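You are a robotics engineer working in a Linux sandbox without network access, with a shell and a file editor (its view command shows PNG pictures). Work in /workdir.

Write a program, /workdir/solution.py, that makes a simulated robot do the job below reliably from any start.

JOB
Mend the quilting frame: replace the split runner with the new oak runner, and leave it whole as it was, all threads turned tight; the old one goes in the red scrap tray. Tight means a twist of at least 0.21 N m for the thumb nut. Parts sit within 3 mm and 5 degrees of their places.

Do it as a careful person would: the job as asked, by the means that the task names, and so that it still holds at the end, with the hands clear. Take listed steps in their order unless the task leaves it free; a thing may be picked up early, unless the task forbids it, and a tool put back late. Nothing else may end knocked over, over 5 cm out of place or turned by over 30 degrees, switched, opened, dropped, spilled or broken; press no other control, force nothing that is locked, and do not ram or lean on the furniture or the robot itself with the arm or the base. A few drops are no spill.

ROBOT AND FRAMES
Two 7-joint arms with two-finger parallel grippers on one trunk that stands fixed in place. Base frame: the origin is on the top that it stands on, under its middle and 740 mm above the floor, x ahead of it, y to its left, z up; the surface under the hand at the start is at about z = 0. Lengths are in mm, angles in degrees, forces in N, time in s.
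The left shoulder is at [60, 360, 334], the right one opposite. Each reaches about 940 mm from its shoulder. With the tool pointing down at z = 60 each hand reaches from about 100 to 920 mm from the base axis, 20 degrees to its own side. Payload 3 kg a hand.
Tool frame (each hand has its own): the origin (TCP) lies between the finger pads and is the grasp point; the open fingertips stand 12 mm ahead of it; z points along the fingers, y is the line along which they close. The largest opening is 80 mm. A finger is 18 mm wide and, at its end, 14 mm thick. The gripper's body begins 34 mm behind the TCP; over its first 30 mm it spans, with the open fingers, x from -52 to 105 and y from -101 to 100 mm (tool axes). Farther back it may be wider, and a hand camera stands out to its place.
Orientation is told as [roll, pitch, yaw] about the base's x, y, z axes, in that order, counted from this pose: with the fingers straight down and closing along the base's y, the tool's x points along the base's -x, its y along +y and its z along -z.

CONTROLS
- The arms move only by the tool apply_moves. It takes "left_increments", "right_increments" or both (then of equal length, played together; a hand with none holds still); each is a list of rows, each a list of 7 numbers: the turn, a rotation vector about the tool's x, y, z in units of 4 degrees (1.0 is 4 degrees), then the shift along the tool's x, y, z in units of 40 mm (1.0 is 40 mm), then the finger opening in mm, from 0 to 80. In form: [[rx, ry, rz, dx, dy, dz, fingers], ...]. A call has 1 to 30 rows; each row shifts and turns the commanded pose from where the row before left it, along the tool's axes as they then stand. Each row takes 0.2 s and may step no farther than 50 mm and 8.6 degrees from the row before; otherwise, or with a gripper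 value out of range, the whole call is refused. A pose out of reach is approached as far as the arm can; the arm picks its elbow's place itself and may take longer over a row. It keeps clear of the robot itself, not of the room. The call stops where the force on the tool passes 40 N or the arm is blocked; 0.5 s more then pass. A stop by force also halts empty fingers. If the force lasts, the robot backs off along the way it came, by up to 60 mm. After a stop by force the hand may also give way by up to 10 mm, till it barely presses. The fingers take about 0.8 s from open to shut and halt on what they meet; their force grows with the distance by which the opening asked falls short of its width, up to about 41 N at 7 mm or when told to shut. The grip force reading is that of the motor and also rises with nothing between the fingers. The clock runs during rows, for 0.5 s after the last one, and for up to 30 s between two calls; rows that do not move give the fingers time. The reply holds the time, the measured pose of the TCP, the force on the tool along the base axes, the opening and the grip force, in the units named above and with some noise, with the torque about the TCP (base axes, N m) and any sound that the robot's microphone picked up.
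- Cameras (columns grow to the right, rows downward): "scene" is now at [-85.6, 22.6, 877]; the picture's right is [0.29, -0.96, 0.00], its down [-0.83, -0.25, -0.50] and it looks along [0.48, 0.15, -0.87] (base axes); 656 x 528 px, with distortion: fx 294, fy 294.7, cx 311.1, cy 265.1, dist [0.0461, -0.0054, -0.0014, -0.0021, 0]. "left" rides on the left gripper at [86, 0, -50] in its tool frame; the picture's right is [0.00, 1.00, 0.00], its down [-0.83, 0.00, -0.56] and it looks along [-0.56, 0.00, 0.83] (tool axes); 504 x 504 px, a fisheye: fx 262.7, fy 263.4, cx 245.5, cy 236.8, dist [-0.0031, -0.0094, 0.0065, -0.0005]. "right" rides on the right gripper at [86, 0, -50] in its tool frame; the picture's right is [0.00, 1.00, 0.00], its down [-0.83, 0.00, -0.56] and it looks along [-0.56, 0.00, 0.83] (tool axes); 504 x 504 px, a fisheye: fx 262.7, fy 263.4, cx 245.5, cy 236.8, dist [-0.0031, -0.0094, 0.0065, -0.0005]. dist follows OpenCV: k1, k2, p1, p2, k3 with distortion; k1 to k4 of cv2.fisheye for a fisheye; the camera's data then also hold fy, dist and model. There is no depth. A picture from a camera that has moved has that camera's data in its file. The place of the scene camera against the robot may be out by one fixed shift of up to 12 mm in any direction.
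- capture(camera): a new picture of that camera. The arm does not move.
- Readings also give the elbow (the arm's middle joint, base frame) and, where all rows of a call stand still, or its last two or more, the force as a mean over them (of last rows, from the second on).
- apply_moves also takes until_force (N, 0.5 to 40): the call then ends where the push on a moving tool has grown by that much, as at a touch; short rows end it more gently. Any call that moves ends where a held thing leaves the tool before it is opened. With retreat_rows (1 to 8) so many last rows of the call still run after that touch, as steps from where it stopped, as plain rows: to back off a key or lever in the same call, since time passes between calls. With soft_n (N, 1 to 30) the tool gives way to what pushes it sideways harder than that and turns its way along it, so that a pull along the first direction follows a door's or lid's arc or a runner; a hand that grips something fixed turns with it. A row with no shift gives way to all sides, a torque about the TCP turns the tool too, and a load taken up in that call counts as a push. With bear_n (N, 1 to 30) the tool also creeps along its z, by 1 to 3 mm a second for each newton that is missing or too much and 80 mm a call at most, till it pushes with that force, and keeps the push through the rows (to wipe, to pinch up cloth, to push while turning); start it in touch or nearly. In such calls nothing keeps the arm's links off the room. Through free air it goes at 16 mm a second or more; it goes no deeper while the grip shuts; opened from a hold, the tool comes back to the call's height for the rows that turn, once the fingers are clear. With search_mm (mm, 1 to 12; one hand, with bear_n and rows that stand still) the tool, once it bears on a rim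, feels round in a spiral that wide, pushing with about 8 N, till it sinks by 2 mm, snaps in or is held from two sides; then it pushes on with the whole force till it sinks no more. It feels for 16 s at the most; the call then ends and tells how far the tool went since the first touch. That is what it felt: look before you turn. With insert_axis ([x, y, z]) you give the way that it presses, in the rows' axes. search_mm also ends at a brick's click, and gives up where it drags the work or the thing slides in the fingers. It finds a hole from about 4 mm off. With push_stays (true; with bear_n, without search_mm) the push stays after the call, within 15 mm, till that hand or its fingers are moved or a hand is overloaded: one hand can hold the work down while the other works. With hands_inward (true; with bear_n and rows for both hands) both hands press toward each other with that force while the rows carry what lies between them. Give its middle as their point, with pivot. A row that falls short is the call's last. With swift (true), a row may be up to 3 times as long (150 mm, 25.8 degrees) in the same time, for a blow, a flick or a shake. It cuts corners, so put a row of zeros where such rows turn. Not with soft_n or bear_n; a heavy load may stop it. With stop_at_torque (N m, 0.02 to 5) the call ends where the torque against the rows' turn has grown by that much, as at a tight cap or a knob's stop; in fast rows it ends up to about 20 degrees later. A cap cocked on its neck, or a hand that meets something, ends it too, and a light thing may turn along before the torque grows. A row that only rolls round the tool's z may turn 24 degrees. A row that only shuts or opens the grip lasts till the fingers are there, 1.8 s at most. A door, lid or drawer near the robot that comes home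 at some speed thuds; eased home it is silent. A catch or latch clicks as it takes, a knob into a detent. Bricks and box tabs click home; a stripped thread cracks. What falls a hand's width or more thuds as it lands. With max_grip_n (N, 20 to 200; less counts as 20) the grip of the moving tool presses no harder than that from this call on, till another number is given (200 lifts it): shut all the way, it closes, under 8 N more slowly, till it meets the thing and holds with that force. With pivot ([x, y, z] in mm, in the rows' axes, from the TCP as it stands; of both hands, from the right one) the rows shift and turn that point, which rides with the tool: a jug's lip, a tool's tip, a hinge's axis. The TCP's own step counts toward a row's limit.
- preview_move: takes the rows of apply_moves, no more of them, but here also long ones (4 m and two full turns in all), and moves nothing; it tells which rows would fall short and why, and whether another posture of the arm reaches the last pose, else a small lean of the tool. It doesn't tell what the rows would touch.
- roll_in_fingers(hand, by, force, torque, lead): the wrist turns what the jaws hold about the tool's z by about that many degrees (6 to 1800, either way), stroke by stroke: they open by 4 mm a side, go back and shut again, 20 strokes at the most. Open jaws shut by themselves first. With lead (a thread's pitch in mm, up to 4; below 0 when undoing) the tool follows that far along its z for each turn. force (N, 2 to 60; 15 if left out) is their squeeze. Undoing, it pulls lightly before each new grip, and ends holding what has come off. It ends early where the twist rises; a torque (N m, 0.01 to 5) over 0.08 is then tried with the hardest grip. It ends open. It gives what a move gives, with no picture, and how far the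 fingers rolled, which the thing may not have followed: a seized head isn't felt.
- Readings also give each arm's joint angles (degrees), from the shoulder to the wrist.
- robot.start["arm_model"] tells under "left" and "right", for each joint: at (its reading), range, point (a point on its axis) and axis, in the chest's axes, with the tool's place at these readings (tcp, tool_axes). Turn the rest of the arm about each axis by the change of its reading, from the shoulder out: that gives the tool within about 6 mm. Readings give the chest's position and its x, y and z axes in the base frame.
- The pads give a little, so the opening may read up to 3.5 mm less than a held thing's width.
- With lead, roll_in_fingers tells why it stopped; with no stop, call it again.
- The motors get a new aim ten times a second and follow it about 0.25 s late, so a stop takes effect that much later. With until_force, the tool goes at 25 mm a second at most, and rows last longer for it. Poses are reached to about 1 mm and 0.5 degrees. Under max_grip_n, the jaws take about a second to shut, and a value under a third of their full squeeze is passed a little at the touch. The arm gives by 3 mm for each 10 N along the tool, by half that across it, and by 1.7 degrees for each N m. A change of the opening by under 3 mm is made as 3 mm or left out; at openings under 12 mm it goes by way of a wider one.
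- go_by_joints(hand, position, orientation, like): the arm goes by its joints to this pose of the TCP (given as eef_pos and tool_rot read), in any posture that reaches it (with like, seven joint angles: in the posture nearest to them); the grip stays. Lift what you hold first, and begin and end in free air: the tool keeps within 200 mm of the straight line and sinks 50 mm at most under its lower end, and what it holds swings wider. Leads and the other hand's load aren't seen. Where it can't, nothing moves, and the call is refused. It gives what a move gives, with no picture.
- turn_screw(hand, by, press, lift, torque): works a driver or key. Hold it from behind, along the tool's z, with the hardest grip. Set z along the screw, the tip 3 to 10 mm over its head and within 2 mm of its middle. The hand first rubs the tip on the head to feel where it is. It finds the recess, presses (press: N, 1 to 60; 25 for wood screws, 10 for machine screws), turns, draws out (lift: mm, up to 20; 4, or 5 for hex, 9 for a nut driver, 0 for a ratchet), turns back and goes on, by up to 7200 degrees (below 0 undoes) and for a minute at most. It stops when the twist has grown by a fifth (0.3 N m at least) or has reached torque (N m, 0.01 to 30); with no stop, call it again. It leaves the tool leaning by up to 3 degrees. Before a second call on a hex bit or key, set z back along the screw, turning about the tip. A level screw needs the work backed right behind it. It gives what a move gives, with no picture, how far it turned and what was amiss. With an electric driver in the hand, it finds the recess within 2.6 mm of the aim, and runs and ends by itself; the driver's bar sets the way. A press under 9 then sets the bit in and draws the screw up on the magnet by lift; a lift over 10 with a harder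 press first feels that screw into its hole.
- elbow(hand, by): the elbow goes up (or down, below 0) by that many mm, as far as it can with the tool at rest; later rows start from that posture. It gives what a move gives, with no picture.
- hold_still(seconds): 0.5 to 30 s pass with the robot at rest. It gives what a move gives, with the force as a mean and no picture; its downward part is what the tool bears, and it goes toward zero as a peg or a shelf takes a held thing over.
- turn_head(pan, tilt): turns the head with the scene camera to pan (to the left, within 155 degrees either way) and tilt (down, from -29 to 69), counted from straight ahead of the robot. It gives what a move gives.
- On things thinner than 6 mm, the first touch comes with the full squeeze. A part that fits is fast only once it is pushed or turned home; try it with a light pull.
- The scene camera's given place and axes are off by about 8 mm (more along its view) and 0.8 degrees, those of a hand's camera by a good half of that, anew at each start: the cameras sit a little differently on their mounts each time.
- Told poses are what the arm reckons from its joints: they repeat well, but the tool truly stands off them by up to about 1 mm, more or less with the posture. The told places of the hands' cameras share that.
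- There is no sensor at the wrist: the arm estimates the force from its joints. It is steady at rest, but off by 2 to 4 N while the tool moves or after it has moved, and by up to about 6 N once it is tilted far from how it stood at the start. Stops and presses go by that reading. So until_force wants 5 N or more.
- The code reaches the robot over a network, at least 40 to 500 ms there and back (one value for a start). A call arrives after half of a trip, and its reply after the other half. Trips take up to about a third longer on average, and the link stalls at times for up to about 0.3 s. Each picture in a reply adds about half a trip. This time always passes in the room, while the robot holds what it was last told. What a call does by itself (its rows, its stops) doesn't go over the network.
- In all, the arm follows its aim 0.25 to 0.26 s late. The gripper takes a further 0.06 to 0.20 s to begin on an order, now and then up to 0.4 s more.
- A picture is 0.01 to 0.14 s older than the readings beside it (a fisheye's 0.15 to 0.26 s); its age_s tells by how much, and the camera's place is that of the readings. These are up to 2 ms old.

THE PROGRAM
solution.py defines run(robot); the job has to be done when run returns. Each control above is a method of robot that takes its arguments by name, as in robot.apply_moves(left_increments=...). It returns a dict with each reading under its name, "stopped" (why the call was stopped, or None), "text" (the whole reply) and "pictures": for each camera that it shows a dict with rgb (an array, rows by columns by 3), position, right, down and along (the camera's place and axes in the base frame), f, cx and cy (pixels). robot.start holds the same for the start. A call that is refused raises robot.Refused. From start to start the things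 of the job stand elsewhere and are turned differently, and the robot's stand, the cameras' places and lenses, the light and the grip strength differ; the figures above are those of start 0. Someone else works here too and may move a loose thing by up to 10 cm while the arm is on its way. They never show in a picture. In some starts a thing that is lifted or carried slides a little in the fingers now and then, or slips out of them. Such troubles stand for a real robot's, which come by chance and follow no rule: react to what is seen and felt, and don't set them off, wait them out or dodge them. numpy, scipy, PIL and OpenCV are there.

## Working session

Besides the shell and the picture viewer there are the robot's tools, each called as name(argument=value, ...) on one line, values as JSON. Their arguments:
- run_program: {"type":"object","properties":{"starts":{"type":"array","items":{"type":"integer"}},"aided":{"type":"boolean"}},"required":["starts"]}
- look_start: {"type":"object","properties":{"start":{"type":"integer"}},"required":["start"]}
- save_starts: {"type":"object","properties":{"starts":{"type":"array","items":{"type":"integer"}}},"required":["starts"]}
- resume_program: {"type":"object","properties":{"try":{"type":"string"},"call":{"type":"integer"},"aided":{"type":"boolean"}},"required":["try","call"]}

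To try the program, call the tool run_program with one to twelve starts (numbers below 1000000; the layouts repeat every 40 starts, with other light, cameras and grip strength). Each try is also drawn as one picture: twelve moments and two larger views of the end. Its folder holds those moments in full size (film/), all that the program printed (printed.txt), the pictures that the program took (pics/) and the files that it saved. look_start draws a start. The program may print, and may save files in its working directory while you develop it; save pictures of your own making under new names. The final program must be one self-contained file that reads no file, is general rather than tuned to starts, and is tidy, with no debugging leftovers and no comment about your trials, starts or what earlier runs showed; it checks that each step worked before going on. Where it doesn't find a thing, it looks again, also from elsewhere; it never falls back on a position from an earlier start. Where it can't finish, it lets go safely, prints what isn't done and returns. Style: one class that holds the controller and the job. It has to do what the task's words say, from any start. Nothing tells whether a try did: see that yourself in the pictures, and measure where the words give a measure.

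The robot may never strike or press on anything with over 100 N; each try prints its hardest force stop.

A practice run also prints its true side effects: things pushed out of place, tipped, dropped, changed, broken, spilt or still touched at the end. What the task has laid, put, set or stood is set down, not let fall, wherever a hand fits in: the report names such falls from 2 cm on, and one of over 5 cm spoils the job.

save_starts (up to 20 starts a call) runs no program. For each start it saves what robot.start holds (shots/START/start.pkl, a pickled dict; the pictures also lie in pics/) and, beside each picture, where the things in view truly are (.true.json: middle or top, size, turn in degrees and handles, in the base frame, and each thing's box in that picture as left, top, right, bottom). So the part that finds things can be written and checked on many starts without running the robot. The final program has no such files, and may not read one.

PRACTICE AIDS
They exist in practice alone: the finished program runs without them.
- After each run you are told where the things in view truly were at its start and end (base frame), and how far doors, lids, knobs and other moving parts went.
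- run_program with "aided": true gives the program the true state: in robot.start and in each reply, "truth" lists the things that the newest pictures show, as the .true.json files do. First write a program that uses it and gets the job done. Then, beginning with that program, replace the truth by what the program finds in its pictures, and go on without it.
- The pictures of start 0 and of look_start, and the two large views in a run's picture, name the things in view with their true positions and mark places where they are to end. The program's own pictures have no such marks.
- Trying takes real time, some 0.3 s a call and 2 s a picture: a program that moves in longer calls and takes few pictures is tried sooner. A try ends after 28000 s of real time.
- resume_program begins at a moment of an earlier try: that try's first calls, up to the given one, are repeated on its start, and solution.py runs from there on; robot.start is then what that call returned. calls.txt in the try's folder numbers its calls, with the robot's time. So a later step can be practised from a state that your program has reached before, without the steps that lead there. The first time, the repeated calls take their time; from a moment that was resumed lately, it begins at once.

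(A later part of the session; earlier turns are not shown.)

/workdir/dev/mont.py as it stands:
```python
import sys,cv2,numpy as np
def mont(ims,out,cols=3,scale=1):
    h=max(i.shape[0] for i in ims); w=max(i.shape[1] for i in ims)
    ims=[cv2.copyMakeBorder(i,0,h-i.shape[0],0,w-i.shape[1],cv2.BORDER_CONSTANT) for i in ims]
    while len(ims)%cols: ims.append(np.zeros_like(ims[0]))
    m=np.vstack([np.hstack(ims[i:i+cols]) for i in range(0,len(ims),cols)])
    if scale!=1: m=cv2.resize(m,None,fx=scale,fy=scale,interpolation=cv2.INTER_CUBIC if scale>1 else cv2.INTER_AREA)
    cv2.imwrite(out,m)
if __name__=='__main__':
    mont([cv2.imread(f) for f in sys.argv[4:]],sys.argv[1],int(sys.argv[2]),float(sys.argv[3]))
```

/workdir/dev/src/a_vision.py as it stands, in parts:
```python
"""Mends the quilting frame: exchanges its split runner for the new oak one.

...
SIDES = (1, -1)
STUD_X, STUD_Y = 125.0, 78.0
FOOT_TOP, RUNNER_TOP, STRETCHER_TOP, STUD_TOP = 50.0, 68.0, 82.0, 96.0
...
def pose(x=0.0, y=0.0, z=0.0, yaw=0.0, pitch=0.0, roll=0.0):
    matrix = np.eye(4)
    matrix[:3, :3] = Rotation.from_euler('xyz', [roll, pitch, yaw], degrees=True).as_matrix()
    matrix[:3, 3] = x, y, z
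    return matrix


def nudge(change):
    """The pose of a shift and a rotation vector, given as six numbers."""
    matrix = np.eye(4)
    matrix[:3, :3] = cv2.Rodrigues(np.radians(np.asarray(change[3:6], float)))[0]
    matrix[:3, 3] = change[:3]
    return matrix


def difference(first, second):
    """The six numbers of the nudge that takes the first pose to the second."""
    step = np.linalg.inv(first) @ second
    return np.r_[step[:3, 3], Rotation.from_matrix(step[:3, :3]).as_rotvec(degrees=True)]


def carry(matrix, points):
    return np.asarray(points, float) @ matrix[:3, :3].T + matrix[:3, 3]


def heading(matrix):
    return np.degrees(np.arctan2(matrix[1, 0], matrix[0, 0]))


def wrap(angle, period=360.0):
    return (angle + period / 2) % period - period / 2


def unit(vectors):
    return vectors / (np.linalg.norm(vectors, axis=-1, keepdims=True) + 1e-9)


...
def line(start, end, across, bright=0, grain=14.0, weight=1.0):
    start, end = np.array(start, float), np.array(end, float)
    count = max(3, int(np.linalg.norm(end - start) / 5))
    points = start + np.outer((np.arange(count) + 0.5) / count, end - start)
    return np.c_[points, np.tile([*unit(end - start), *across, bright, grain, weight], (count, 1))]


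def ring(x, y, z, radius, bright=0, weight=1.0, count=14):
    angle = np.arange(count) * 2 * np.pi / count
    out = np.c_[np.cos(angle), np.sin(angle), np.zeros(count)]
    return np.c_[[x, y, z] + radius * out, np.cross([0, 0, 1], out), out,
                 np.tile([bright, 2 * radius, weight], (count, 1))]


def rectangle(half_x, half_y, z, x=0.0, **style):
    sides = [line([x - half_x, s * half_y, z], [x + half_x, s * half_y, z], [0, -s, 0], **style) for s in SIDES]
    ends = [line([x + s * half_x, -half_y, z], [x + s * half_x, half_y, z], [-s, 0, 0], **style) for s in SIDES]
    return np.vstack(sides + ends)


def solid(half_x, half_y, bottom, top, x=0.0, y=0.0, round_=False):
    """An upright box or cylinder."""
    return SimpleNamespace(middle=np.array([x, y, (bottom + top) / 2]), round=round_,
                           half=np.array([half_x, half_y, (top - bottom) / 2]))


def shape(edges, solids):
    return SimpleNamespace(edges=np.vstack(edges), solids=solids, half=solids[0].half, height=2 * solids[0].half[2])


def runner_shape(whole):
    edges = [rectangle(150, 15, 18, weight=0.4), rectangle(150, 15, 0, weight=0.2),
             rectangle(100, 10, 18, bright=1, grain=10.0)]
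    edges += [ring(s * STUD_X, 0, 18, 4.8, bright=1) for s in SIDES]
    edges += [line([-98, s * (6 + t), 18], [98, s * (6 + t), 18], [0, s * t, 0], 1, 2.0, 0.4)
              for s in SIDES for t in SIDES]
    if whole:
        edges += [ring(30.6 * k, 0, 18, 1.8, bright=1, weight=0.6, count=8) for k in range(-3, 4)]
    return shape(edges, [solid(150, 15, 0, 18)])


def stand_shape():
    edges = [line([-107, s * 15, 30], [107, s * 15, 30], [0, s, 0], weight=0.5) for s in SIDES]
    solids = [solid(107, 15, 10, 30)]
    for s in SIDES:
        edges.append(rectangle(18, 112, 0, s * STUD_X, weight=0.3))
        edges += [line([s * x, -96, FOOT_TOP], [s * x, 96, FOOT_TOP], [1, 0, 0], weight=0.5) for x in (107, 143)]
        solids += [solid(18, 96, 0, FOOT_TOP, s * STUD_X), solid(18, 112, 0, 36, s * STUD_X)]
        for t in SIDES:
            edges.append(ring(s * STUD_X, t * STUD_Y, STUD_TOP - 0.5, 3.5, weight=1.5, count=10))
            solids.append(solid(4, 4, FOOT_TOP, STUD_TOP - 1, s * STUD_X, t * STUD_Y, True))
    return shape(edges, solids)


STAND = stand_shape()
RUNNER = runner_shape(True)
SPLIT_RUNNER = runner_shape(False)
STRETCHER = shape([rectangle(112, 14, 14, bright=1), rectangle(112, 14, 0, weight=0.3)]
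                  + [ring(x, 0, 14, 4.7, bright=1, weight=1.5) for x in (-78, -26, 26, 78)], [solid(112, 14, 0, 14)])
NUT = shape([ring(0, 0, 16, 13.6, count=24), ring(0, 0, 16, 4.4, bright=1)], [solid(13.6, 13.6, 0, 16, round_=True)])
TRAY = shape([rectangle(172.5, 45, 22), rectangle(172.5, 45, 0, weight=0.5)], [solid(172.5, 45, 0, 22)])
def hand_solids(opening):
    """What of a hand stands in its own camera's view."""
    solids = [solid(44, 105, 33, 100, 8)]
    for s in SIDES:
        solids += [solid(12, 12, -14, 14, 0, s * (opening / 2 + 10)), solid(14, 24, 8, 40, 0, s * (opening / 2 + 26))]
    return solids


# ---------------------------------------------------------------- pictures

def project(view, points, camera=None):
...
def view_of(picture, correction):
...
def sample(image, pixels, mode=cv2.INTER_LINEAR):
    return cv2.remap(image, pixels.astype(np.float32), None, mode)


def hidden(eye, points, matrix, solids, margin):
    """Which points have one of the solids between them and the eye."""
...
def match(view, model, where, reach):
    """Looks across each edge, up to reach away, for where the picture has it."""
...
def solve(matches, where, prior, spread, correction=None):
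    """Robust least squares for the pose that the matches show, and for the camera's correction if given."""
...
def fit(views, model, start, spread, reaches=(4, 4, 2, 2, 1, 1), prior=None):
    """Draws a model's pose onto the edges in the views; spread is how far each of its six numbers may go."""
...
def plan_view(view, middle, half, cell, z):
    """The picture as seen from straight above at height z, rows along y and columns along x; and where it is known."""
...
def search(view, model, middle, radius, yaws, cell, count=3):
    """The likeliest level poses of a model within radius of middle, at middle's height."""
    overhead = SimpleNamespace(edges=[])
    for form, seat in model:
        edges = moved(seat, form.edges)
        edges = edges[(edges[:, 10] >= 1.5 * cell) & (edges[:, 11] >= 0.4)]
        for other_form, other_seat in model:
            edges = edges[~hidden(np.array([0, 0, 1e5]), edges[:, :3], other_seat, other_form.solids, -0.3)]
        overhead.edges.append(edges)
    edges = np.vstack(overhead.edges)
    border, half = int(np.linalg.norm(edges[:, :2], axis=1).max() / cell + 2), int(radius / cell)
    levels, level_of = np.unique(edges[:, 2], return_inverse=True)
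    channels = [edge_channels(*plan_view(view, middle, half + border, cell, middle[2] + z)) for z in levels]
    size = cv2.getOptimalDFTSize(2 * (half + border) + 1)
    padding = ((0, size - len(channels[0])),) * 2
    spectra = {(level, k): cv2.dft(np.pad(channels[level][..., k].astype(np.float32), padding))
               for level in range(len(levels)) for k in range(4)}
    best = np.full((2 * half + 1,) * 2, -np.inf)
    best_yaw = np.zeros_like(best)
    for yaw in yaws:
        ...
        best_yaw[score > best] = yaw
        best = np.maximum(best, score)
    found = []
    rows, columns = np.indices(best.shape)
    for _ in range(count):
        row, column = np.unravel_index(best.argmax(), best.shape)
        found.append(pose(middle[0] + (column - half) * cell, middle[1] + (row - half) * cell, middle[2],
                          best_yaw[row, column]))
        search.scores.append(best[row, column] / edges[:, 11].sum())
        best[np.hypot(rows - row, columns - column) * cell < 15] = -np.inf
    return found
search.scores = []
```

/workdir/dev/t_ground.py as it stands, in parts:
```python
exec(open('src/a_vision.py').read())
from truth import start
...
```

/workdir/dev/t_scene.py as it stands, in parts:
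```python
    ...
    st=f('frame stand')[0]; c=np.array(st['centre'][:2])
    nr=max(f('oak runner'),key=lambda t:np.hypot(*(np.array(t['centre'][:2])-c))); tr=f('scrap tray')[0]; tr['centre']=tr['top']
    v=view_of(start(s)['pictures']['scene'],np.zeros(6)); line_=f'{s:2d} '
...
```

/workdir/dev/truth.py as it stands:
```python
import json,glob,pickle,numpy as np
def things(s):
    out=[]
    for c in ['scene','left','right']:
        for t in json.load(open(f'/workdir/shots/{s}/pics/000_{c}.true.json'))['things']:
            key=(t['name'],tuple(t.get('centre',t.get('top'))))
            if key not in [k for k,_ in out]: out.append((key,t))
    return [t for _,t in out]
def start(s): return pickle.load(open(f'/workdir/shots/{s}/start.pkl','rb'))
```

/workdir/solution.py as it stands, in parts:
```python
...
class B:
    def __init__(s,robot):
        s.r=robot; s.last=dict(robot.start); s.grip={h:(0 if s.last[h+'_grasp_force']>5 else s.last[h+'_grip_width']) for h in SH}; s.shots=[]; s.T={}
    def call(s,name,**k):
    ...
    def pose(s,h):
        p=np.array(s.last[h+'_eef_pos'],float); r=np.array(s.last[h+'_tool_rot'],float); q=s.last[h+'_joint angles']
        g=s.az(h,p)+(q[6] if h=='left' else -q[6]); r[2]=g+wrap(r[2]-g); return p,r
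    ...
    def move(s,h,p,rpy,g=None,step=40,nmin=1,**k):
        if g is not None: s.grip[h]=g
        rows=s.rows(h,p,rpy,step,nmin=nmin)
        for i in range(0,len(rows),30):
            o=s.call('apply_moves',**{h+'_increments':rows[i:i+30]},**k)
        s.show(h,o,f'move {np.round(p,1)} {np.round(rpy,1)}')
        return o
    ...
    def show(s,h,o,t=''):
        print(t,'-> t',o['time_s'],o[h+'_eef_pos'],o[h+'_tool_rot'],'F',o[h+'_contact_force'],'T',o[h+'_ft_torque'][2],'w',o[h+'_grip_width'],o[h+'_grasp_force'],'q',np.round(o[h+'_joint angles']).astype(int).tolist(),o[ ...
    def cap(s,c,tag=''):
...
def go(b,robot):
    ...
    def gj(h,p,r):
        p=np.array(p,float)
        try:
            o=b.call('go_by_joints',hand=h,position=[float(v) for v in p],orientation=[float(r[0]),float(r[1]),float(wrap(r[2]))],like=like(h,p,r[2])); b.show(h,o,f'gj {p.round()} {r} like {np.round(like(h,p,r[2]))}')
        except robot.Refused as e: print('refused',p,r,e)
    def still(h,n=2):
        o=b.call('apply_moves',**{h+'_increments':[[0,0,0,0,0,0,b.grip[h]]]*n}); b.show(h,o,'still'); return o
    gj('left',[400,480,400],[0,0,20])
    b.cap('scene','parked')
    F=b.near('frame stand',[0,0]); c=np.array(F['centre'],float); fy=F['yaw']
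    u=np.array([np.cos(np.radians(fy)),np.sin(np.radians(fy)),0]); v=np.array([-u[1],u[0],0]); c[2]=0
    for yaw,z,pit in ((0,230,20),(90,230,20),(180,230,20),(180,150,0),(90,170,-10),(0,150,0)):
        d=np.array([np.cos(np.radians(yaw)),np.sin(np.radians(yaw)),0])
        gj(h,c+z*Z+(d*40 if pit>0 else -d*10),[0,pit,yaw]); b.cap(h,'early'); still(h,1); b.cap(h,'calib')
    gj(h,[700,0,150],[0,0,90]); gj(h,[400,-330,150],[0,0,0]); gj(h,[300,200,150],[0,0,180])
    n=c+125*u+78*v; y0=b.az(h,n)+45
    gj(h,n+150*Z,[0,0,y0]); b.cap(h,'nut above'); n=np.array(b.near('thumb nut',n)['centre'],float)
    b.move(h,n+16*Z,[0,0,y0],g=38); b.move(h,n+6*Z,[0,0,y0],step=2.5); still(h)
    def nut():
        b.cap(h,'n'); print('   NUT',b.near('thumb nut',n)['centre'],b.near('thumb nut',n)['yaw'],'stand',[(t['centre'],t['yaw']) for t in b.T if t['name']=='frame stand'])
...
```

View /workdir/dev/m.png

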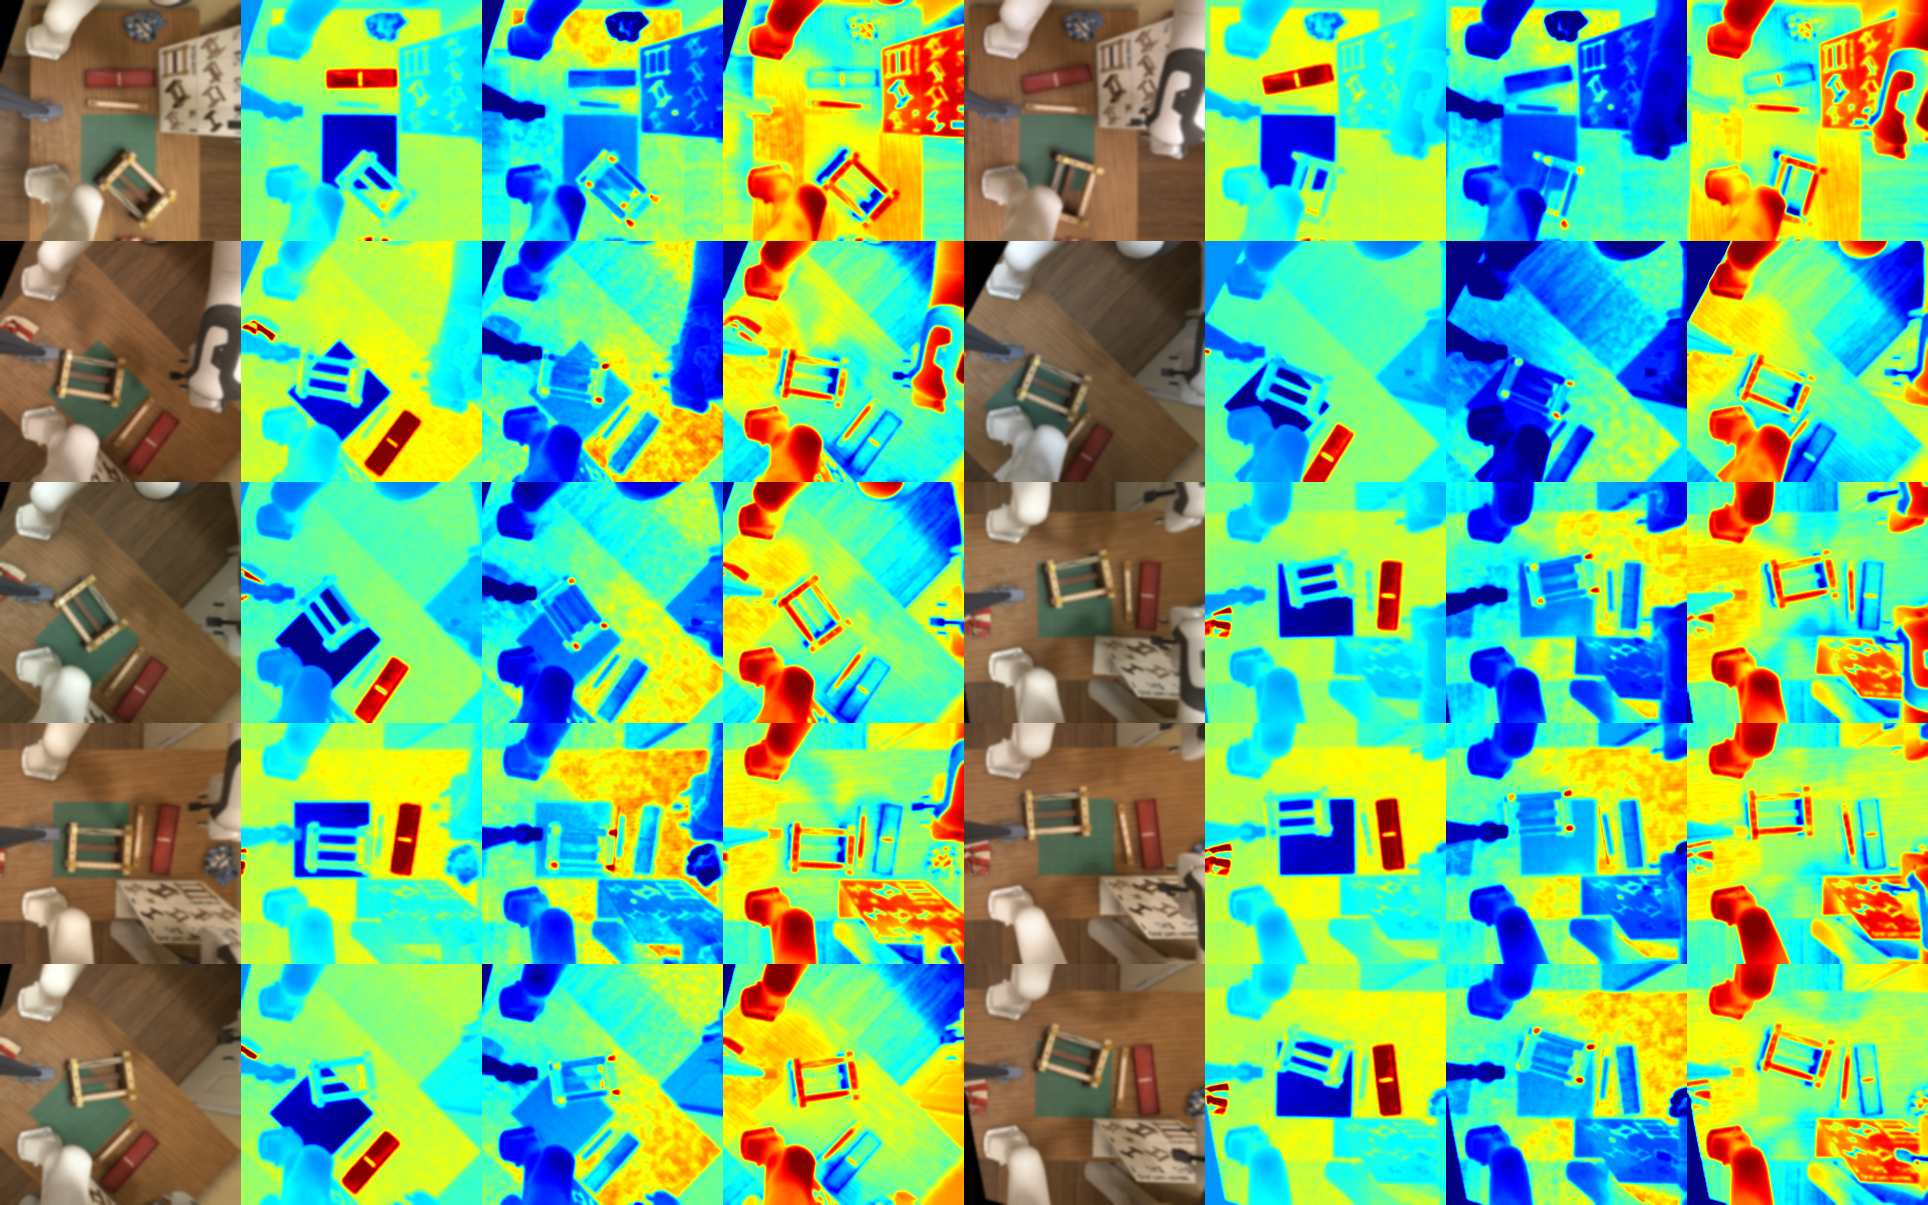

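```bash
cd /workdir/dev; python3 - <<'E'
s=open('src/a_vision.py').read()
s=s.replace("rectangle(100, 10, 18, bright=1, grain=10.0)]","rectangle(100, 10, 18.2, bright=1, grain=10.0)]")
s=s.replace("line([-98, s * (6 + t), 18], [98, s * (6 + t), 18]","line([-98, s * (6 + t), 18.2], [98, s * (6 + t), 18.2]")
s=s.replace("ring(30.6 * k, 0, 18, 1.8,","ring(30.67 * k, 0, 18.2, 1.7,")
s=s.replace("line([-107, s * 15, 30], [107, s * 15, 30]","line([-107, s * 14.7, 28], [107, s * 14.7, 28]").replace("solid(107, 15, 10, 30)","solid(107, 14.7, 10, 28)")
s=s.replace("rectangle(18, 112, 0, s * STUD_X, weight=0.3)","rectangle(17.5, 112, 0, s * STUD_X, weight=0.3)").replace("for x in (107, 143)]","for x in (107.5, 142.5)]")
s=s.replace("solid(18, 96, 0, FOOT_TOP, s * STUD_X), solid(18, 112, 0, 36, s * STUD_X)","solid(17.5, 96, 0, FOOT_TOP, s * STUD_X), solid(17.5, 112, 0, 36, s * STUD_X)")
s=s.replace("NUT = shape([ring(0, 0, 16, 13.6, count=24), ring(0, 0, 16, 4.4, bright=1)], [solid(13.6, 13.6, 0, 16, round_=True)])","NUT = shape([ring(0, 0, 16, 13.7, count=24), ring(0, 0, 16, 4.3, bright=1)], [solid(13.7, 13.7, 0, 16, round_=True)])")
s=s.replace("levels, level_of = np.unique(edges[:, 2], return_inverse=True)","levels, level_of = np.unique(edges[:, 2].round(), return_inverse=True)")
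s=s.replace("        search.scores.append(best[row, column] / edges[:, 11].sum())\n","").replace("search.scores = []\n","")
s=s.replace("""    overhead = SimpleNamespace(edges=[])
""","""    overhead = []
""").replace("overhead.edges","overhead")
open('src/a_vision.py','w').write(s)
E
cat > src/b_job.py <<'E'


# ---------------------------------------------------------------- the robot and the job

HANDS = {'right': 1, 'left': -1}
TRAVEL = 150.0                  # height of the TCP between places
REACH = (310.0, 770.0)          # from the shoulder, with the fingers down
WRIST = (-197.0, 103.0)         # the part of the last joint's range that is used
OPEN = 44.0                     # opening of the fingers round any of the parts
PITCH = 1.25                    # of the thread
THREAD = 10.0                   # how far a nut rises till it is free
TWIST = 0.30                    # N m: what a nut is turned to; tight is 0.21
MAP_MIDDLE, MAP_HALF, MAP_CELL = np.array([400.0, 50.0]), 130, 5.0
LEVEL = (10, 10, 1.5, 0.1, 0.1, 5)      # how far the six numbers of a fit may go for a thing that lies flat
LOOSE = (10, 10, 10, 5, 5, 5)
IN_FINGERS = (10, 2, 5, 1, 8, 2)

HAND_POINTS = np.array([(x, s * y, z) for s in SIDES for x, y, z in
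                        [(x, y, -12) for x in (-9, 9) for y in (22, 36)] + [(x, 62, 15) for x in (-12, 12)]
                        + [(x, 101, 34) for x in (-35, -12, 12, 35)] + [(x, y, 34) for x in (-40, 45) for y in (30, 55, 80)]
                        + [(x, 35, 34) for x in (-60, -80, -105)] + [(52, 10, 34), (-105, 10, 34), (0, 70, 34)]], float)


def footprint(form):
    x, y = np.meshgrid(np.linspace(-1, 1, max(3, int(form.half[0] / 12))), (-1, 1))
    return np.c_[x.ravel() * form.half[0], y.ravel() * form.half[1], np.zeros(x.size)]


def raised(matrix, z):
    """The same pose at height z."""
    return pose(z=z - matrix[2, 3]) @ matrix


def levelled(matrix, z):
    return pose(*matrix[:2, 3], z, heading(matrix))


def apart(first, second):
    return np.linalg.norm(first[:2, 3] - second[:2, 3])


def part(name, form, seat=None):
    """A part is mounted at its seat on the stand, held with a grip, or lies at its pose; its spot is where it waits."""
    return SimpleNamespace(name=name, form=form, seat=seat, mounted=seat is not None, pose=None, spot=None,
                           grip=None, looks=None)


class FrameMender:
    """Drives the two arms through the repair, finding everything in the cameras' pictures."""

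    def __init__(self, robot):
        self.robot = robot
        self.state = dict(robot.start)
        chest = np.array(self.state['chest position'])
        self.shoulder = {hand: chest + self.state['arm_model'][hand]['point'][0] for hand in HANDS}
        self.aim = {hand: self.reading(hand) for hand in HANDS}
        self.opening = {hand: min(80.0, self.state[hand + '_grip_width']) for hand in HANDS}
        self.held = dict.fromkeys(HANDS)
        self.resting = dict.fromkeys(HANDS, False)
        self.correction = {camera: np.zeros(6) for camera in ('scene', *HANDS)}
        self.mount = {hand: np.linalg.inv(self.reading(hand)) @ view_of(self.state['pictures'][hand], np.zeros(6)).told
                      for hand in HANDS}
        self.bias = {hand: np.eye(4) for hand in HANDS}
        self.calibrated = set()

        self.nuts = [part(f'thumb nut {k + 1}', NUT, pose(s * STUD_X, t * STUD_Y, STRETCHER_TOP))
                     for k, (s, t) in enumerate(product(SIDES, SIDES))]
        self.stretchers = [part(f'stretcher {k + 1}', STRETCHER, pose(s * STUD_X, 0, RUNNER_TOP, 90))
                           for k, s in enumerate(SIDES)]
        self.sound = part('sound runner', RUNNER, pose(0, STUD_Y, FOOT_TOP))
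        self.split = part('split runner', SPLIT_RUNNER, pose(0, -STUD_Y, FOOT_TOP))
        self.new = part('new runner', RUNNER, self.split.seat)
        self.new.mounted = False
        self.tray = part('scrap tray', TRAY)
        self.parts = [*self.nuts, *self.stretchers, self.sound, self.split, self.new, self.tray]
        self.stand = None
        self.maps = None

    # ------------------------------------------------------------ arms

    def call(self, name, **arguments):
        reply = getattr(self.robot, name)(**arguments)
        self.state.update(reply)
        return reply

    def reading(self, hand):
        roll, pitch, yaw = self.state[hand + '_tool_rot']
        return pose(*self.state[hand + '_eef_pos'], yaw, pitch, roll)

    def tool(self, hand):
        """The hand's pose, in agreement with its camera."""
        return self.reading(hand) @ self.bias[hand]

    def play(self, hand, steps, **options):
        """Plays steps, each six numbers of a nudge and an opening. Tells whether they ran to their end."""
        self.resting[hand] = False
        for first in range(0, len(steps), 30):
            some = np.array(steps[first:first + 30], float)
            rows = np.c_[some[:, 3:6] * [-1, 1, -1] / 4, some[:, :3] * [-1, 1, -1] / 40, some[:, 6]]
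            reply = self.call('apply_moves', **{hand + '_increments': rows.tolist()}, **options)
            self.opening[hand] = some[-1, 6]
            for step in some:
                self.aim[hand] = self.aim[hand] @ nudge(step)
            miss = difference(self.aim[hand], self.reading(hand))
            if reply['stopped'] or np.linalg.norm(miss[:3]) > 6 or np.linalg.norm(miss[3:]) > 4:
                self.aim[hand] = self.reading(hand)
                return False
        return True

    def pause(self, hand, opening=None):
        """Stands still for a row, or till the fingers are at a new opening."""
        return self.play(hand, [[0] * 6 + [self.opening[hand] if opening is None else opening]])

    def shift(self, hand, change, pace=25.0, **options):
        """Nudges the aim along a straight line, by pace mm a row at the most."""
        count = int(max(1, np.ceil(np.linalg.norm(change[:3]) / pace), np.ceil(np.linalg.norm(change[3:]) / 7)))
        path = [nudge(np.asarray(change) * k / count) for k in range(count + 1)]
        return self.play(hand, [[*difference(a, b), self.opening[hand]] for a, b in zip(path, path[1:])], **options)

    def glide(self, hand, target, pace=25.0, **options):
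        return self.shift(hand, difference(self.aim[hand], target @ np.linalg.inv(self.bias[hand])), pace, **options)

    def rise(self, hand, by, pace=25.0, **options):
        return self.shift(hand, difference(self.aim[hand], pose(z=by) @ self.aim[hand]), pace, **options)

    def settle(self, hand, target):
        """Goes to a pose nearby and works off what the joints' friction leaves."""
        self.glide(hand, target, 12.0)
        for _ in range(4):
            error = difference(self.tool(hand), target)
            if np.linalg.norm(error[:2]) < 0.3 and abs(error[5]) < 0.14:
                break
            self.shift(hand, 0.7 * error)

    def touch_down(self, hand, lowest, force=5.0):
        """Lowers the hand gently till it meets something or its TCP is at lowest; gives the height reached."""
        self.rise(hand, lowest - self.tool(hand)[2, 3], 3.0, until_force=force)
        return self.tool(hand)[2, 3]

    def station(self, hand, tool):
        """A level hand's azimuth and distance from its shoulder, its height and its last joint's angle."""
        x, y = tool[:2, 3] - self.shoulder[hand][:2]
        azimuth = np.degrees(np.arctan2(y, x))
        middle = np.mean(WRIST)
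        wrist = middle + wrap(HANDS[hand] * (azimuth - heading(tool)) - middle)
        return np.array([azimuth, np.hypot(x, y), tool[2, 3], wrist])

    def at_station(self, hand, station):
        azimuth, radius, z, wrist = station
        x, y = self.shoulder[hand][:2] + radius * np.array([np.cos(np.radians(azimuth)), np.sin(np.radians(azimuth))])
        return pose(x, y, z, azimuth - HANDS[hand] * wrist)

    def swing(self, hand, station):
        """Goes by the joints to a station, with the elbow up in the arm's own plane."""
        azimuth, radius, z, wrist = station
        out, up = radius - 88, z + 207 - self.shoulder[hand][2]
        upper, fore, span = np.hypot(316, 82.5), np.hypot(384, 82.5), np.hypot(out, up)
        elbow, lean = np.degrees(np.arccos(np.clip([(upper ** 2 + fore ** 2 - span ** 2) / (2 * upper * fore),
                                                    (upper ** 2 + span ** 2 - fore ** 2) / (2 * upper * span)], -1, 1)))
        second, fourth = 75.4 - np.degrees(np.arctan2(up, out)) - lean, 206.8 - elbow
        like = np.array([HANDS[hand] * azimuth, second, 0, fourth, 0, 180 - second - fourth, wrist])
        target = self.at_station(hand, station)
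        reply = self.call('go_by_joints', hand=hand, position=target[:3, 3].tolist(),
                          orientation=[0.0, 0.0, float(heading(target))], like=like.tolist())
        self.resting[hand] = False
        self.aim[hand] = self.reading(hand) if reply['stopped'] else target
        return not reply['stopped']

    def route(self, hand, start, end):
        """The stations by which the hand and its load keep clearest of what is tall."""
        obstacles, thing = self.obstacles(), self.held[hand]
        load = np.empty((0, 3)) if thing is None else carry(thing.grip, footprint(thing.form))

        def cost(stations):
            legs = [np.linspace(a, b, 12) for a, b in zip([start, *stations], stations)]
            tools = [self.at_station(hand, station) for station in np.vstack(legs)]
            gaps = [self.gap(carry(tool, np.vstack([HAND_POINTS, load])), obstacles) for tool in tools]
            return np.maximum(0, 25 - np.array(gaps)).sum() + 5 * len(stations)

        routes = [[end]]
        for share, radius in product((0, 0.5, 1), (None, 420, 560)):
            hub = start + share * (end - start)
            hub[1] = radius or hub[1]
            routes.append([np.r_[hub[:3], start[3]], np.r_[hub[:3], end[3]], end])
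        return min(routes, key=cost)

    def lift(self, hand):
        height = self.tool(hand)[2, 3]
        return height > TRAVEL - 5 or self.rise(hand, TRAVEL - height)

    def travel(self, hand, target):
        """Brings a hand over the things on the table to a pose that is no lower than TRAVEL."""
        for other in HANDS:
            if other != hand:
                self.rest(other)
        self.lift(hand)
        target = raised(target, max(TRAVEL, target[2, 3]))
        start, end = self.station(hand, self.tool(hand)), self.station(hand, target)
        if np.linalg.norm(target[:3, 3] - self.tool(hand)[:3, 3]) < 100 and abs(end[3] - start[3]) < 30:
            return self.glide(hand, target)
        return all(self.swing(hand, station) for station in self.route(hand, start, end))

    def rest(self, hand):
        """Puts an arm up and to its own side, out of the other's way and of the scene camera's view."""
        if not self.resting[hand]:
            self.lift(hand)
            self.resting[hand] = self.swing(hand, [-15.0 * HANDS[hand], 330.0, 430.0, 0.0])

    # ------------------------------------------------------------ room to work

    def where(self, thing, stand=None):
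        return (self.stand if stand is None else stand) @ thing.seat if thing.mounted else thing.pose

    def obstacles(self, without=(), stand=None, frame=True):
        """The upright solids round the work: robot, frame, loose things and the spots kept for them."""
        stand = self.stand if stand is None else stand
        placed = [(solid(33, 33, 0, 900, round_=True), np.eye(4)), (solid(62, 62, 0, 45, round_=True), np.eye(4))]
        placed += [(solid(95, 95, 0, 420, round_=True), pose(*shoulder[:2])) for shoulder in self.shoulder.values()]
        if frame and stand is not None:
            placed += [(body, stand) for body in STAND.solids]
        for thing in self.parts:
            if any(thing is other for other in without):
                continue
            lies = thing.grip is None and (frame and stand is not None if thing.mounted else thing.pose is not None)
            places = [self.where(thing, stand) if lies else None, thing.spot]
            placed += [(thing.form.solids[0], matrix) for matrix in places if matrix is not None]
        middles = np.array([carry(matrix, body.middle) for body, matrix in placed])
        halves = np.array([body.half for body, _ in placed])
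        return SimpleNamespace(middle=middles[:, :2], half=halves[:, :2], top=middles[:, 2] + halves[:, 2],
                               axes=np.array([matrix[:2, :2] for _, matrix in placed]),
                               round=np.array([body.round for body, _ in placed]))

    def on_map(self, name, points):
        cells = np.round((points[:, :2] - MAP_MIDDLE) / MAP_CELL).astype(int).clip(-MAP_HALF, MAP_HALF) + MAP_HALF
        return getattr(self.maps, name)[cells[:, 1], cells[:, 0]]

    def gap(self, points, obstacles):
        """The least level distance of the points from anything that stands as high as they are."""
        local = np.einsum('pki,kij->pkj', points[:, None, :2] - obstacles.middle, obstacles.axes)
        over = np.abs(local) - obstacles.half
        distance = np.where(obstacles.round, np.linalg.norm(local, axis=2) - obstacles.half[:, 0],
                            np.linalg.norm(over.clip(0), axis=2) + over.max(2).clip(None, 0))
        gap = np.where(points[:, 2:] < obstacles.top + 2, distance, 999).min()
        if self.maps is not None:
            for name, height in (('clutter', 70), ('tall', 300)):
                gap = min(gap, np.where(points[:, 2] < height, self.on_map(name, points), 999).min())
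        return gap

    def strain(self, hand, tool, obstacles, margin=10.0, any_wrist=False):
        """By how many mm a hand's pose is out of reach or too near to something; 0 if it is good."""
        _, radius, _, wrist = self.station(hand, tool)
        place, shoulder = tool[:2, 3], self.shoulder[hand][:2]
        other = next(self.shoulder[name][:2] for name in HANDS if name != hand)
        nearest = shoulder + (place - shoulder) * np.clip(-shoulder @ (place - shoulder) / radius ** 2, 0, 1)
        excess = [REACH[0] - radius, radius - REACH[1], 245 - np.linalg.norm(place - other),
                  105 - np.linalg.norm(nearest), 2 * (margin - self.gap(carry(tool, HAND_POINTS), obstacles))]
        if not any_wrist:
            excess += [10 * (WRIST[0] - wrist), 10 * (wrist - WRIST[1])]
        return np.maximum(0, excess).sum()

    def goals(self, thing, target, stand=None):
        """The poses that a part may take at its 'seat', its 'spot' or in the 'tray', each with a cost."""
        stand = self.stand if stand is None else stand
        if target == 'tray':
            place = self.tray.pose @ pose(z=4)
        else:
            place = stand @ thing.seat if target == 'seat' else thing.spot
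        if thing.form is not NUT:
            reversed_cost = 6 if thing.form is STRETCHER and target == 'seat' else 0
            return [(place, 0), (place @ pose(yaw=180), reversed_cost)]
        outward = np.degrees(np.arctan2(*(place[:2, 3] - stand[:2, 3])[::-1]))
        return [(pose(*place[:3, 3], outward + turn), abs(turn) / 200) for turn in range(-180, 180, 30)]

    def best_goal(self, hand, grip, goals, obstacles):
        hold = np.linalg.inv(grip)
        return min(((cost + self.strain(hand, goal @ hold, obstacles), goal) for goal, cost in goals),
                   key=lambda option: option[0])

    def best_grip(self, thing, source, goals, obstacles):
        """The hand and grip with which a part is best taken at source and brought to one of the goals."""
        offsets = {id(NUT): (0,), id(STRETCHER): (0, 20, -20)}.get(id(thing.form), (0, 20, -20, 40, -40, 60, -60))
        depth = 19 if thing.form.height > 16 else 15
        options = []
        for hand, offset in product(HANDS, offsets):
            cost = abs(offset) / 15 + (0 if hand in self.calibrated else 1) + 0.2 * self.resting[hand]
            if options and cost >= min(option.cost for option in options):
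                continue
            if thing.form is NUT:
                tools = [pose(*source[:2, 3], source[2, 3] + depth, yaw) for yaw in range(0, 360, 30)]
                grips = [pose(z=-depth)] * len(tools)
                if thing.mounted:
                    cost += max(self.strain(hand, tool, obstacles, any_wrist=True) for tool in tools)
            else:
                grips = [pose(offset, 0, -depth, yaw) for yaw in (0, 180)]
                tools = [source @ np.linalg.inv(grip) for grip in grips]
            onward = [self.best_goal(hand, grip, goals, obstacles)[0] if goals else 0 for grip in grips[:2]]
            for k, (tool, grip) in enumerate(zip(tools, grips)):
                twist = abs(self.station(hand, tool)[3] - self.state[hand + '_joint angles'][6]) / 500
                options.append(SimpleNamespace(hand=hand, tool=tool, grip=grip, cost=cost + twist + onward[k % 2]
                                               + self.strain(hand, tool, obstacles)))
        return min(options, key=lambda option: option.cost)

    def keep_spot(self, thing):
        """Chooses bare table near the frame, with room for the hand, on which a part is to wait."""
        seat, obstacles, outline_ = self.stand @ thing.seat, self.obstacles([thing]), footprint(thing.form)
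        grid = np.array(list(product(range(-440, 441, 20), repeat=2))) + self.stand[:2, 3]
        grid = grid[self.on_map('bare', grid) >= 35]
        costs = np.linalg.norm(grid - seat[:2, 3], axis=1) / 100
        yaws = (0,) if thing.form is NUT else heading(seat) + np.arange(0, 180, 22.5)
        best = (np.inf, None)
        for index in np.argsort(costs):
            if costs[index] >= best[0]:
                break
            for yaw in yaws:
                thing.spot = pose(*grid[index], 0, yaw)
                points = carry(thing.spot, outline_)
                cost = (costs[index] + self.on_map('beyond', points).max() / 30
                        + max(0, 25 - self.on_map('bare', points).min()) + max(0, 45 - self.gap(points, obstacles)))
                if cost < best[0]:
                    goals = self.goals(thing, 'spot')
                    cost += min(self.strain(hand, goal @ pose(z=15), obstacles, 25.0) + 3 * (hand not in self.calibrated)
                                for hand in HANDS for goal, _ in goals[::len(goals) // 4 or 1])
                    best = min(best, (cost, thing.spot), key=lambda option: option[0])
        thing.spot = best[1]
        if best[0] > 40:
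            raise RuntimeError(f'there is no room to lay {thing.name} down')

    def job_strain(self, stand):
        """How awkward the whole job would be with the frame standing so."""
        total, gone = 0.0, []
        for thing in (*self.nuts, *self.stretchers, self.split):
            gone.append(thing)
            goals = self.goals(thing, 'tray', stand) if thing is self.split else []
            total += self.best_grip(thing, stand @ thing.seat, goals, self.obstacles(gone, stand)).cost
        obstacles = self.obstacles([*gone, self.new], stand)
        return total + self.best_grip(self.new, self.new.pose, self.goals(self.new, 'seat', stand), obstacles).cost

    def best_slide(self, stand, axis, distance):
        """The bar, and the grip on it, by which the frame is best slid along one of its axes."""
        end = stand @ nudge(distance * np.eye(6)[axis])
        bars = self.stretchers if axis == 0 else [bar for bar in (self.sound, self.split, self.new) if bar.mounted]
        obstacles, options = self.obstacles(frame=False), []
        for bar, hand, yaw in product(bars, HANDS, (0, 180)):
            grip = pose(z=-19 if axis else -15, yaw=yaw)
            tools = [place @ bar.seat @ np.linalg.inv(grip) for place in (stand, end)]
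            wrists = [self.station(hand, tool)[3] for tool in tools]
            cost = sum(self.strain(hand, tool, obstacles) for tool in tools) + 100 * (abs(wrists[0] - wrists[1]) > 90)
            cost += (bar.seat[axis, 3] * distance < 0) + 2 * (hand not in self.calibrated)
            options.append(SimpleNamespace(bar=bar, hand=hand, tool=tools[0], grip=grip, cost=cost))
        best = min(options, key=lambda option: option.cost)
        rim = np.vstack([carry(pose(0, s * STUD_Y, FOOT_TOP), footprint(RUNNER)) for s in SIDES]
                        + [carry(pose(s * STUD_X, 0, 0, 90), footprint(STRETCHER) * [1, 1.3, 1]) for s in SIDES])
        gaps = [self.gap(carry(stand @ nudge(d * np.eye(6)[axis]), rim), obstacles) for d in np.linspace(0, distance, 8)]
        best.cost += 5 * max(0, min(20, gaps[0] - 2) - min(gaps))
        best.cost += max(0, self.on_map('beyond', carry(end, rim)).max() - 130)
        return best

    def plan_slides(self):
        """The shortest slides, each (axis, distance), after which the hands can get at all of the frame."""
        def effort(slides):
            return sum(4 + abs(distance) / 40 for _, distance in slides)

        steps = [d for d in range(-210, 211, 30) if d]
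        plans = [[]] + [[(axis, d)] for axis in (0, 1) for d in steps]
        plans += [[(axis, a), (1 - axis, b)] for axis in (0, 1) for a in steps for b in steps]
        best = (np.inf, [])
        for slides in sorted(plans, key=effort):
            cost, stand = effort(slides), self.stand
            if cost + 4 >= best[0]:
                break
            for axis, distance in slides:
                cost += self.best_slide(stand, axis, distance).cost
                stand = stand @ nudge(distance * np.eye(6)[axis])
            if cost + 4 < best[0]:
                best = min(best, (cost + self.job_strain(stand), slides), key=lambda option: option[0])
        return best[1]

    # ------------------------------------------------------------ seeing

    def frame_model(self):
        return [(STAND, np.eye(4))] + [(thing.form, thing.seat) for thing in self.parts if thing.mounted]

    def look(self, hand):
        """A view from a hand's camera; it also follows what the hand holds."""
        self.pause(hand)
        view = view_of(self.call('capture', camera=hand)['pictures'][hand], self.correction[hand])
        view.hand = view.told @ np.linalg.inv(self.mount[hand])
        self.bias[hand] = np.linalg.inv(self.reading(hand)) @ view.hand
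        view.blocks = [(hand_solids(self.state[hand + '_grip_width']), view.hand)]
        thing = self.held[hand]
        if thing is not None and self.holds(hand):
            self.follow(view, thing)
            view.blocks.append((thing.form.solids, view.hand @ thing.grip))
        return view

    def follow(self, view, thing):
        """Measures how a held part sits in the fingers: once as it is taken, and then by how its look changes."""
        model, to_hand = [(thing.form, np.eye(4))], np.linalg.inv(view.hand)
        if thing.looks is None:
            spread = (0.4, 2, 0.15, 0.2, 0.2, 1) if thing.form is NUT else (3, 2, 0.5, 0.5, 0.5, 2)
            thing.grip = to_hand @ fit([view], model, view.hand @ thing.grip, spread, (2, 2, 1, 0.5)).pose
            thing.looks = to_hand @ fit([view], model, view.hand @ thing.grip, IN_FINGERS, (1, 0.5, 0.5)).pose
            return
        result = fit([view], model, view.hand @ thing.looks, IN_FINGERS, (2, 1, 0.5, 0.5), view.hand @ thing.grip)
        change = difference(thing.looks, to_hand @ result.pose)
        if result.score > 0.6 and np.abs(change[:3]).max() < 0.6 and (thing.form is NUT or np.abs(change[3:]).max() < 0.4):
            return
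        starts = [view.hand @ pose(x, 0, z, 0, pitch) @ thing.looks
                  for x, z, pitch in product((-8, 0, 8), (0, -5), (-8, 0, 8))]
        result = max([result] + [fit([view], model, start, IN_FINGERS, (5, 5, 3, 2, 1, 0.5)) for start in starts],
                     key=lambda found: found.score * found.support)
        thing.grip = to_hand @ result.pose @ np.linalg.inv(thing.looks) @ thing.grip
        thing.looks = to_hand @ result.pose

    def behind(self, view, others):
        """The view, less what the frame (None) and other things cover in it."""
        blocks = [(form.solids, self.stand @ seat) for form, seat in self.frame_model()] if None in others else []
        blocks += [(thing.form.solids, self.where(thing)) for thing in others if thing is not None]
        return SimpleNamespace(**{**vars(view), 'blocks': view.blocks + blocks})

    def recognise(self, view, model, guess, radius, cell, turn=40, spread=LEVEL, allowed=lambda place: True):
        """The best fit of a model within radius of a guess, and turn degrees of its heading."""
        extent = max(np.abs(seat[:2, 3]).max() + form.half[0] for form, seat in model)
        yaws = [0] if turn == 0 else np.arange(-turn, turn + 1e-6, 100 * cell / extent)
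        starts = [guess] + search(view, model, guess[:3, 3], radius, heading(guess) + np.array(yaws), cell, 4)
        results = [fit([view], model, start, spread, (cell + 1, cell + 1, 2, 1, 1)) for start in starts]
        return max(results, key=lambda found: found.score * found.support * allowed(found.pose))

    def see_frame(self, view, radius=130):
        """Finds the frame, as far as it is built, in a hand's view."""
        model = self.frame_model()
        result = fit([view], model, self.stand, LEVEL, (3, 2, 1, 1))
        if result.score < 0.72 or apart(result.pose, self.stand) > 3:
            result = self.recognise(view, model, self.stand, radius, 2.5)
        if result.score < 0.6 or result.support < 40:
            return False
        self.stand = levelled(result.pose, result.pose[2, 3])
        return True

    def see_loose(self, view, thing, radius=130, cell=2.0, turn=40, spread=LEVEL):
        """Finds a part that lies apart from the frame, and that is none of its likes."""
        likes = [other for other in self.parts if other is not thing and other.form is thing.form and other.grip is None]

        def allowed(place):
            if thing is self.tray:
                red, green, _ = np.median(sample(view.image, project(view, carry(place, 0.6 * footprint(TRAY)))[None])[0], 0)
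                return red > 1.8 * green
            return all(apart(place, self.where(other)) > 20 for other in likes)

        result = self.recognise(self.behind(view, [None]), [(thing.form, np.eye(4))], thing.pose, radius, cell,
                                0 if thing.form is NUT else turn, spread, allowed)
        if result.score < 0.62 or result.support < (16 if thing.form is NUT else 30) or not allowed(result.pose):
            return False
        thing.pose = levelled(result.pose, result.pose[2, 3])
        return True

    def see_mounted(self, view, thing, place=None, spread=(1, 1, 3, 2, 2, 0.5)):
        """The fit of one part on the frame, by itself."""
        others = [other for other in self.parts if other.mounted and other is not thing]
        start = self.stand @ thing.seat if place is None else place
        return fit([self.behind(view, others)], [(thing.form, np.eye(4))], start, spread, (2, 2, 1, 1))

    def studs(self, view):
        """The stand's pose by the studs and what is fast to them, for the bars have play on them."""
        fast = [(STAND, np.eye(4))] + [(NUT, nut.seat) for nut in self.nuts if nut.mounted]
        bars = [thing for thing in self.parts if thing.mounted and thing.form is not NUT]
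        result = fit([self.behind(view, bars)], fast, self.stand, (0.4, 0.4, 0.1, 0.01, 0.01, 0.15), (1, 0.7, 0.7))
        return levelled(result.pose, self.stand[2, 3])

    def vantage(self, place, z, yaws, hands=HANDS):
        """The hand and pose nearest to above a place from which it can look."""
        obstacles = self.obstacles()
        options = [(hand, pose(place[0] + x, place[1] + y, z, yaw), np.hypot(x, y) / 20 + 3 * (hand not in self.calibrated))
                   for hand, yaw, x, y in product(hands, yaws, range(-160, 161, 40), range(-160, 161, 40))]
        return min(options, key=lambda option: option[2] + self.strain(*option[:2], obstacles, 20.0))[:2]

    def calibrate(self, hand):
        """Finds how a hand's camera truly sits, from views of the frame from four sides."""
        views, matches, mounts = [], [], []
        first = self.station(hand, self.stand)[0] - HANDS[hand] * (WRIST[1] - 15)
        for k, (side, z) in enumerate([(0, 230), (70, 180), (-70, 180), (0, 230), (70, 200)]):
            yaw = first + HANDS[hand] * 67.5 * k
            place = carry(pose(*self.stand[:2, 3], 0, yaw), [0, side, 0])
            self.travel(hand, self.vantage(place, z, [yaw], [hand])[1])
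            view = self.look(hand)
            mounts.append(difference(self.mount[hand], np.linalg.inv(self.reading(hand)) @ view.told))
            found = self.recognise(view, self.frame_model(), self.stand, 130, 3.0, spread=(10, 10, 8, 1, 1, 5))
            found = fit([view], self.frame_model(), found.pose, (10, 10, 8, 1, 1, 5), (3, 2, 1, 1))
            if found.score < 0.6:
                continue
            if views and apart(found.pose, self.stand) > 30:
                views, matches = [], []
            self.stand = levelled(found.pose, 0)
            if self.split.mounted and not self.calibrated and self.redness(view, found.pose) < 0:
                self.stand, found.pose = self.stand @ pose(yaw=180), found.pose @ pose(yaw=180)
            views.append(view)
            matches.append(match(view, self.frame_model(), found.pose, 1))
        if len(views) < 4:
            return False
        prior, stand, correction = self.stand, self.stand, self.correction[hand]
        for widen in (4, 1, 0, 0, 0):
            matches = [SimpleNamespace(**{**vars(m), 'window': np.full(len(m.window), 1.5 * widen)}) if widen
                       else match(m.view, self.frame_model(), stand, 1) for m in matches]
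            result = solve(matches, stand, prior, (30, 30, 0.1, 0.05, 0.05, 5), correction)
            stand, correction = result.pose, result.correction
            for view in views:
                view.camera = view.told @ nudge(correction)
        if result.score < 0.7:
            return False
        self.stand, self.correction[hand] = levelled(stand, 0), correction
        self.mount[hand] = self.mount[hand] @ nudge(np.mean(mounts, 0))
        self.calibrated.add(hand)
        return True

    def redness(self, view, stand):
        """How much redder the runner taken for the sound one is than that taken for the split one, which is grey."""
        top = np.array([(x, y, 18) for x in range(-80, 81, 8) for y in (-12.5, -6, 6, 12.5)])
        colours = [sample(view.image, project(view, carry(stand @ bar.seat, top))[None])[0] for bar in (self.sound, self.split)]
        sound, split = (np.median((colour[:, 0] + 10) / (colour[:, 1] + 10)) for colour in colours)
        return sound - split

    def ready(self, hand):
        if hand not in self.calibrated and not any(self.calibrate(hand) for _ in range(3)):
            raise RuntimeError(f'the {hand} camera could not be checked against the frame')

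    def scene_view(self):
        for hand in HANDS:
            self.rest(hand)
        return view_of(self.call('capture', camera='scene')['pictures']['scene'], self.correction['scene'])

    def find_frame(self):
        """Looks for the frame all over the table with the scene camera, turning the head if need be."""
        pan, tilt = self.state['head pan, tilt']
        for turn in (0, 30, -30):
            if turn:
                self.call('turn_head', pan=pan + turn, tilt=tilt)
            guess = pose(*MAP_MIDDLE) if self.stand is None else levelled(self.stand, 0)
            result = self.recognise(self.scene_view(), self.frame_model(), guess, 480, 4.0, 90, (20, 20, 5, 0.5, 0.5, 5))
            if result.score > 0.55:
                self.stand = levelled(result.pose, 0)
                return
        raise RuntimeError('the frame was not found')

    def sight(self, thing=None):
        """Finds a loose part, or the frame, from high above it, and from other sides and places if need be."""
        for attempt, (x, y) in enumerate([(0, 0), (0, 0), (200, 0), (0, 200), (0, -200), (-200, 0), (0, 0)]):
            if attempt == 6:
                if thing is None:
                    self.find_frame()
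                else:
                    self.see_loose(self.scene_view(), thing, 480, 4.0, 90, (20, 20, 5, 0.5, 0.5, 5))
            place = self.stand if thing is None else thing.pose
            yaws = heading(place) + 90 * attempt + np.array([0, 180])
            hand, tool = self.vantage(place[:2, 3] + [x, y], 240, yaws)
            self.ready(hand)
            self.travel(hand, tool)
            view = self.look(hand)
            if self.see_frame(view, 250) if thing is None else self.see_loose(view, thing, 280, turn=90):
                return view
        raise RuntimeError(f'{"the frame" if thing is None else thing.name} was not found')

    def survey(self):
        """Takes stock with the scene camera: the new runner, the tray, and where the table is bare."""
        view, model = self.scene_view(), self.frame_model()
        found = self.recognise(view, model, self.stand, 130, 4.0, spread=(20, 20, 5, 0.5, 0.5, 5))
        if apart(found.pose, self.stand) < 45 and not self.correction['scene'].any():
            matches = [match(view, model, found.pose, 4)]
            matches[0].window = 4 * matches[0].window
            self.correction['scene'] = solve(matches, self.stand, self.stand, [0.1] * 6, np.zeros(6)).correction
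            view.camera = view.told @ nudge(self.correction['scene'])
        elif apart(found.pose, self.stand) > 20 and found.score > 0.55:
            self.stand = levelled(found.pose, 0)
        for thing in (self.tray, self.new):
            if not thing.mounted:
                thing.pose = pose(*MAP_MIDDLE) if thing.pose is None else levelled(thing.pose, 0)
                if not self.see_loose(view, thing, 480, 4.0, 90, (20, 20, 5, 0.5, 0.5, 5)):
                    self.sight(thing)
                thing.pose = levelled(thing.pose, 0)
        self.maps = self.chart(view)

    def chart(self, view):
        """Maps of the table: distances from what isn't bare table, from clutter, from tall things; and beyond the work."""
        colours, known = plan_view(view, MAP_MIDDLE, MAP_HALF, MAP_CELL, 0)
        axis = np.arange(-MAP_HALF, MAP_HALF + 1) * MAP_CELL
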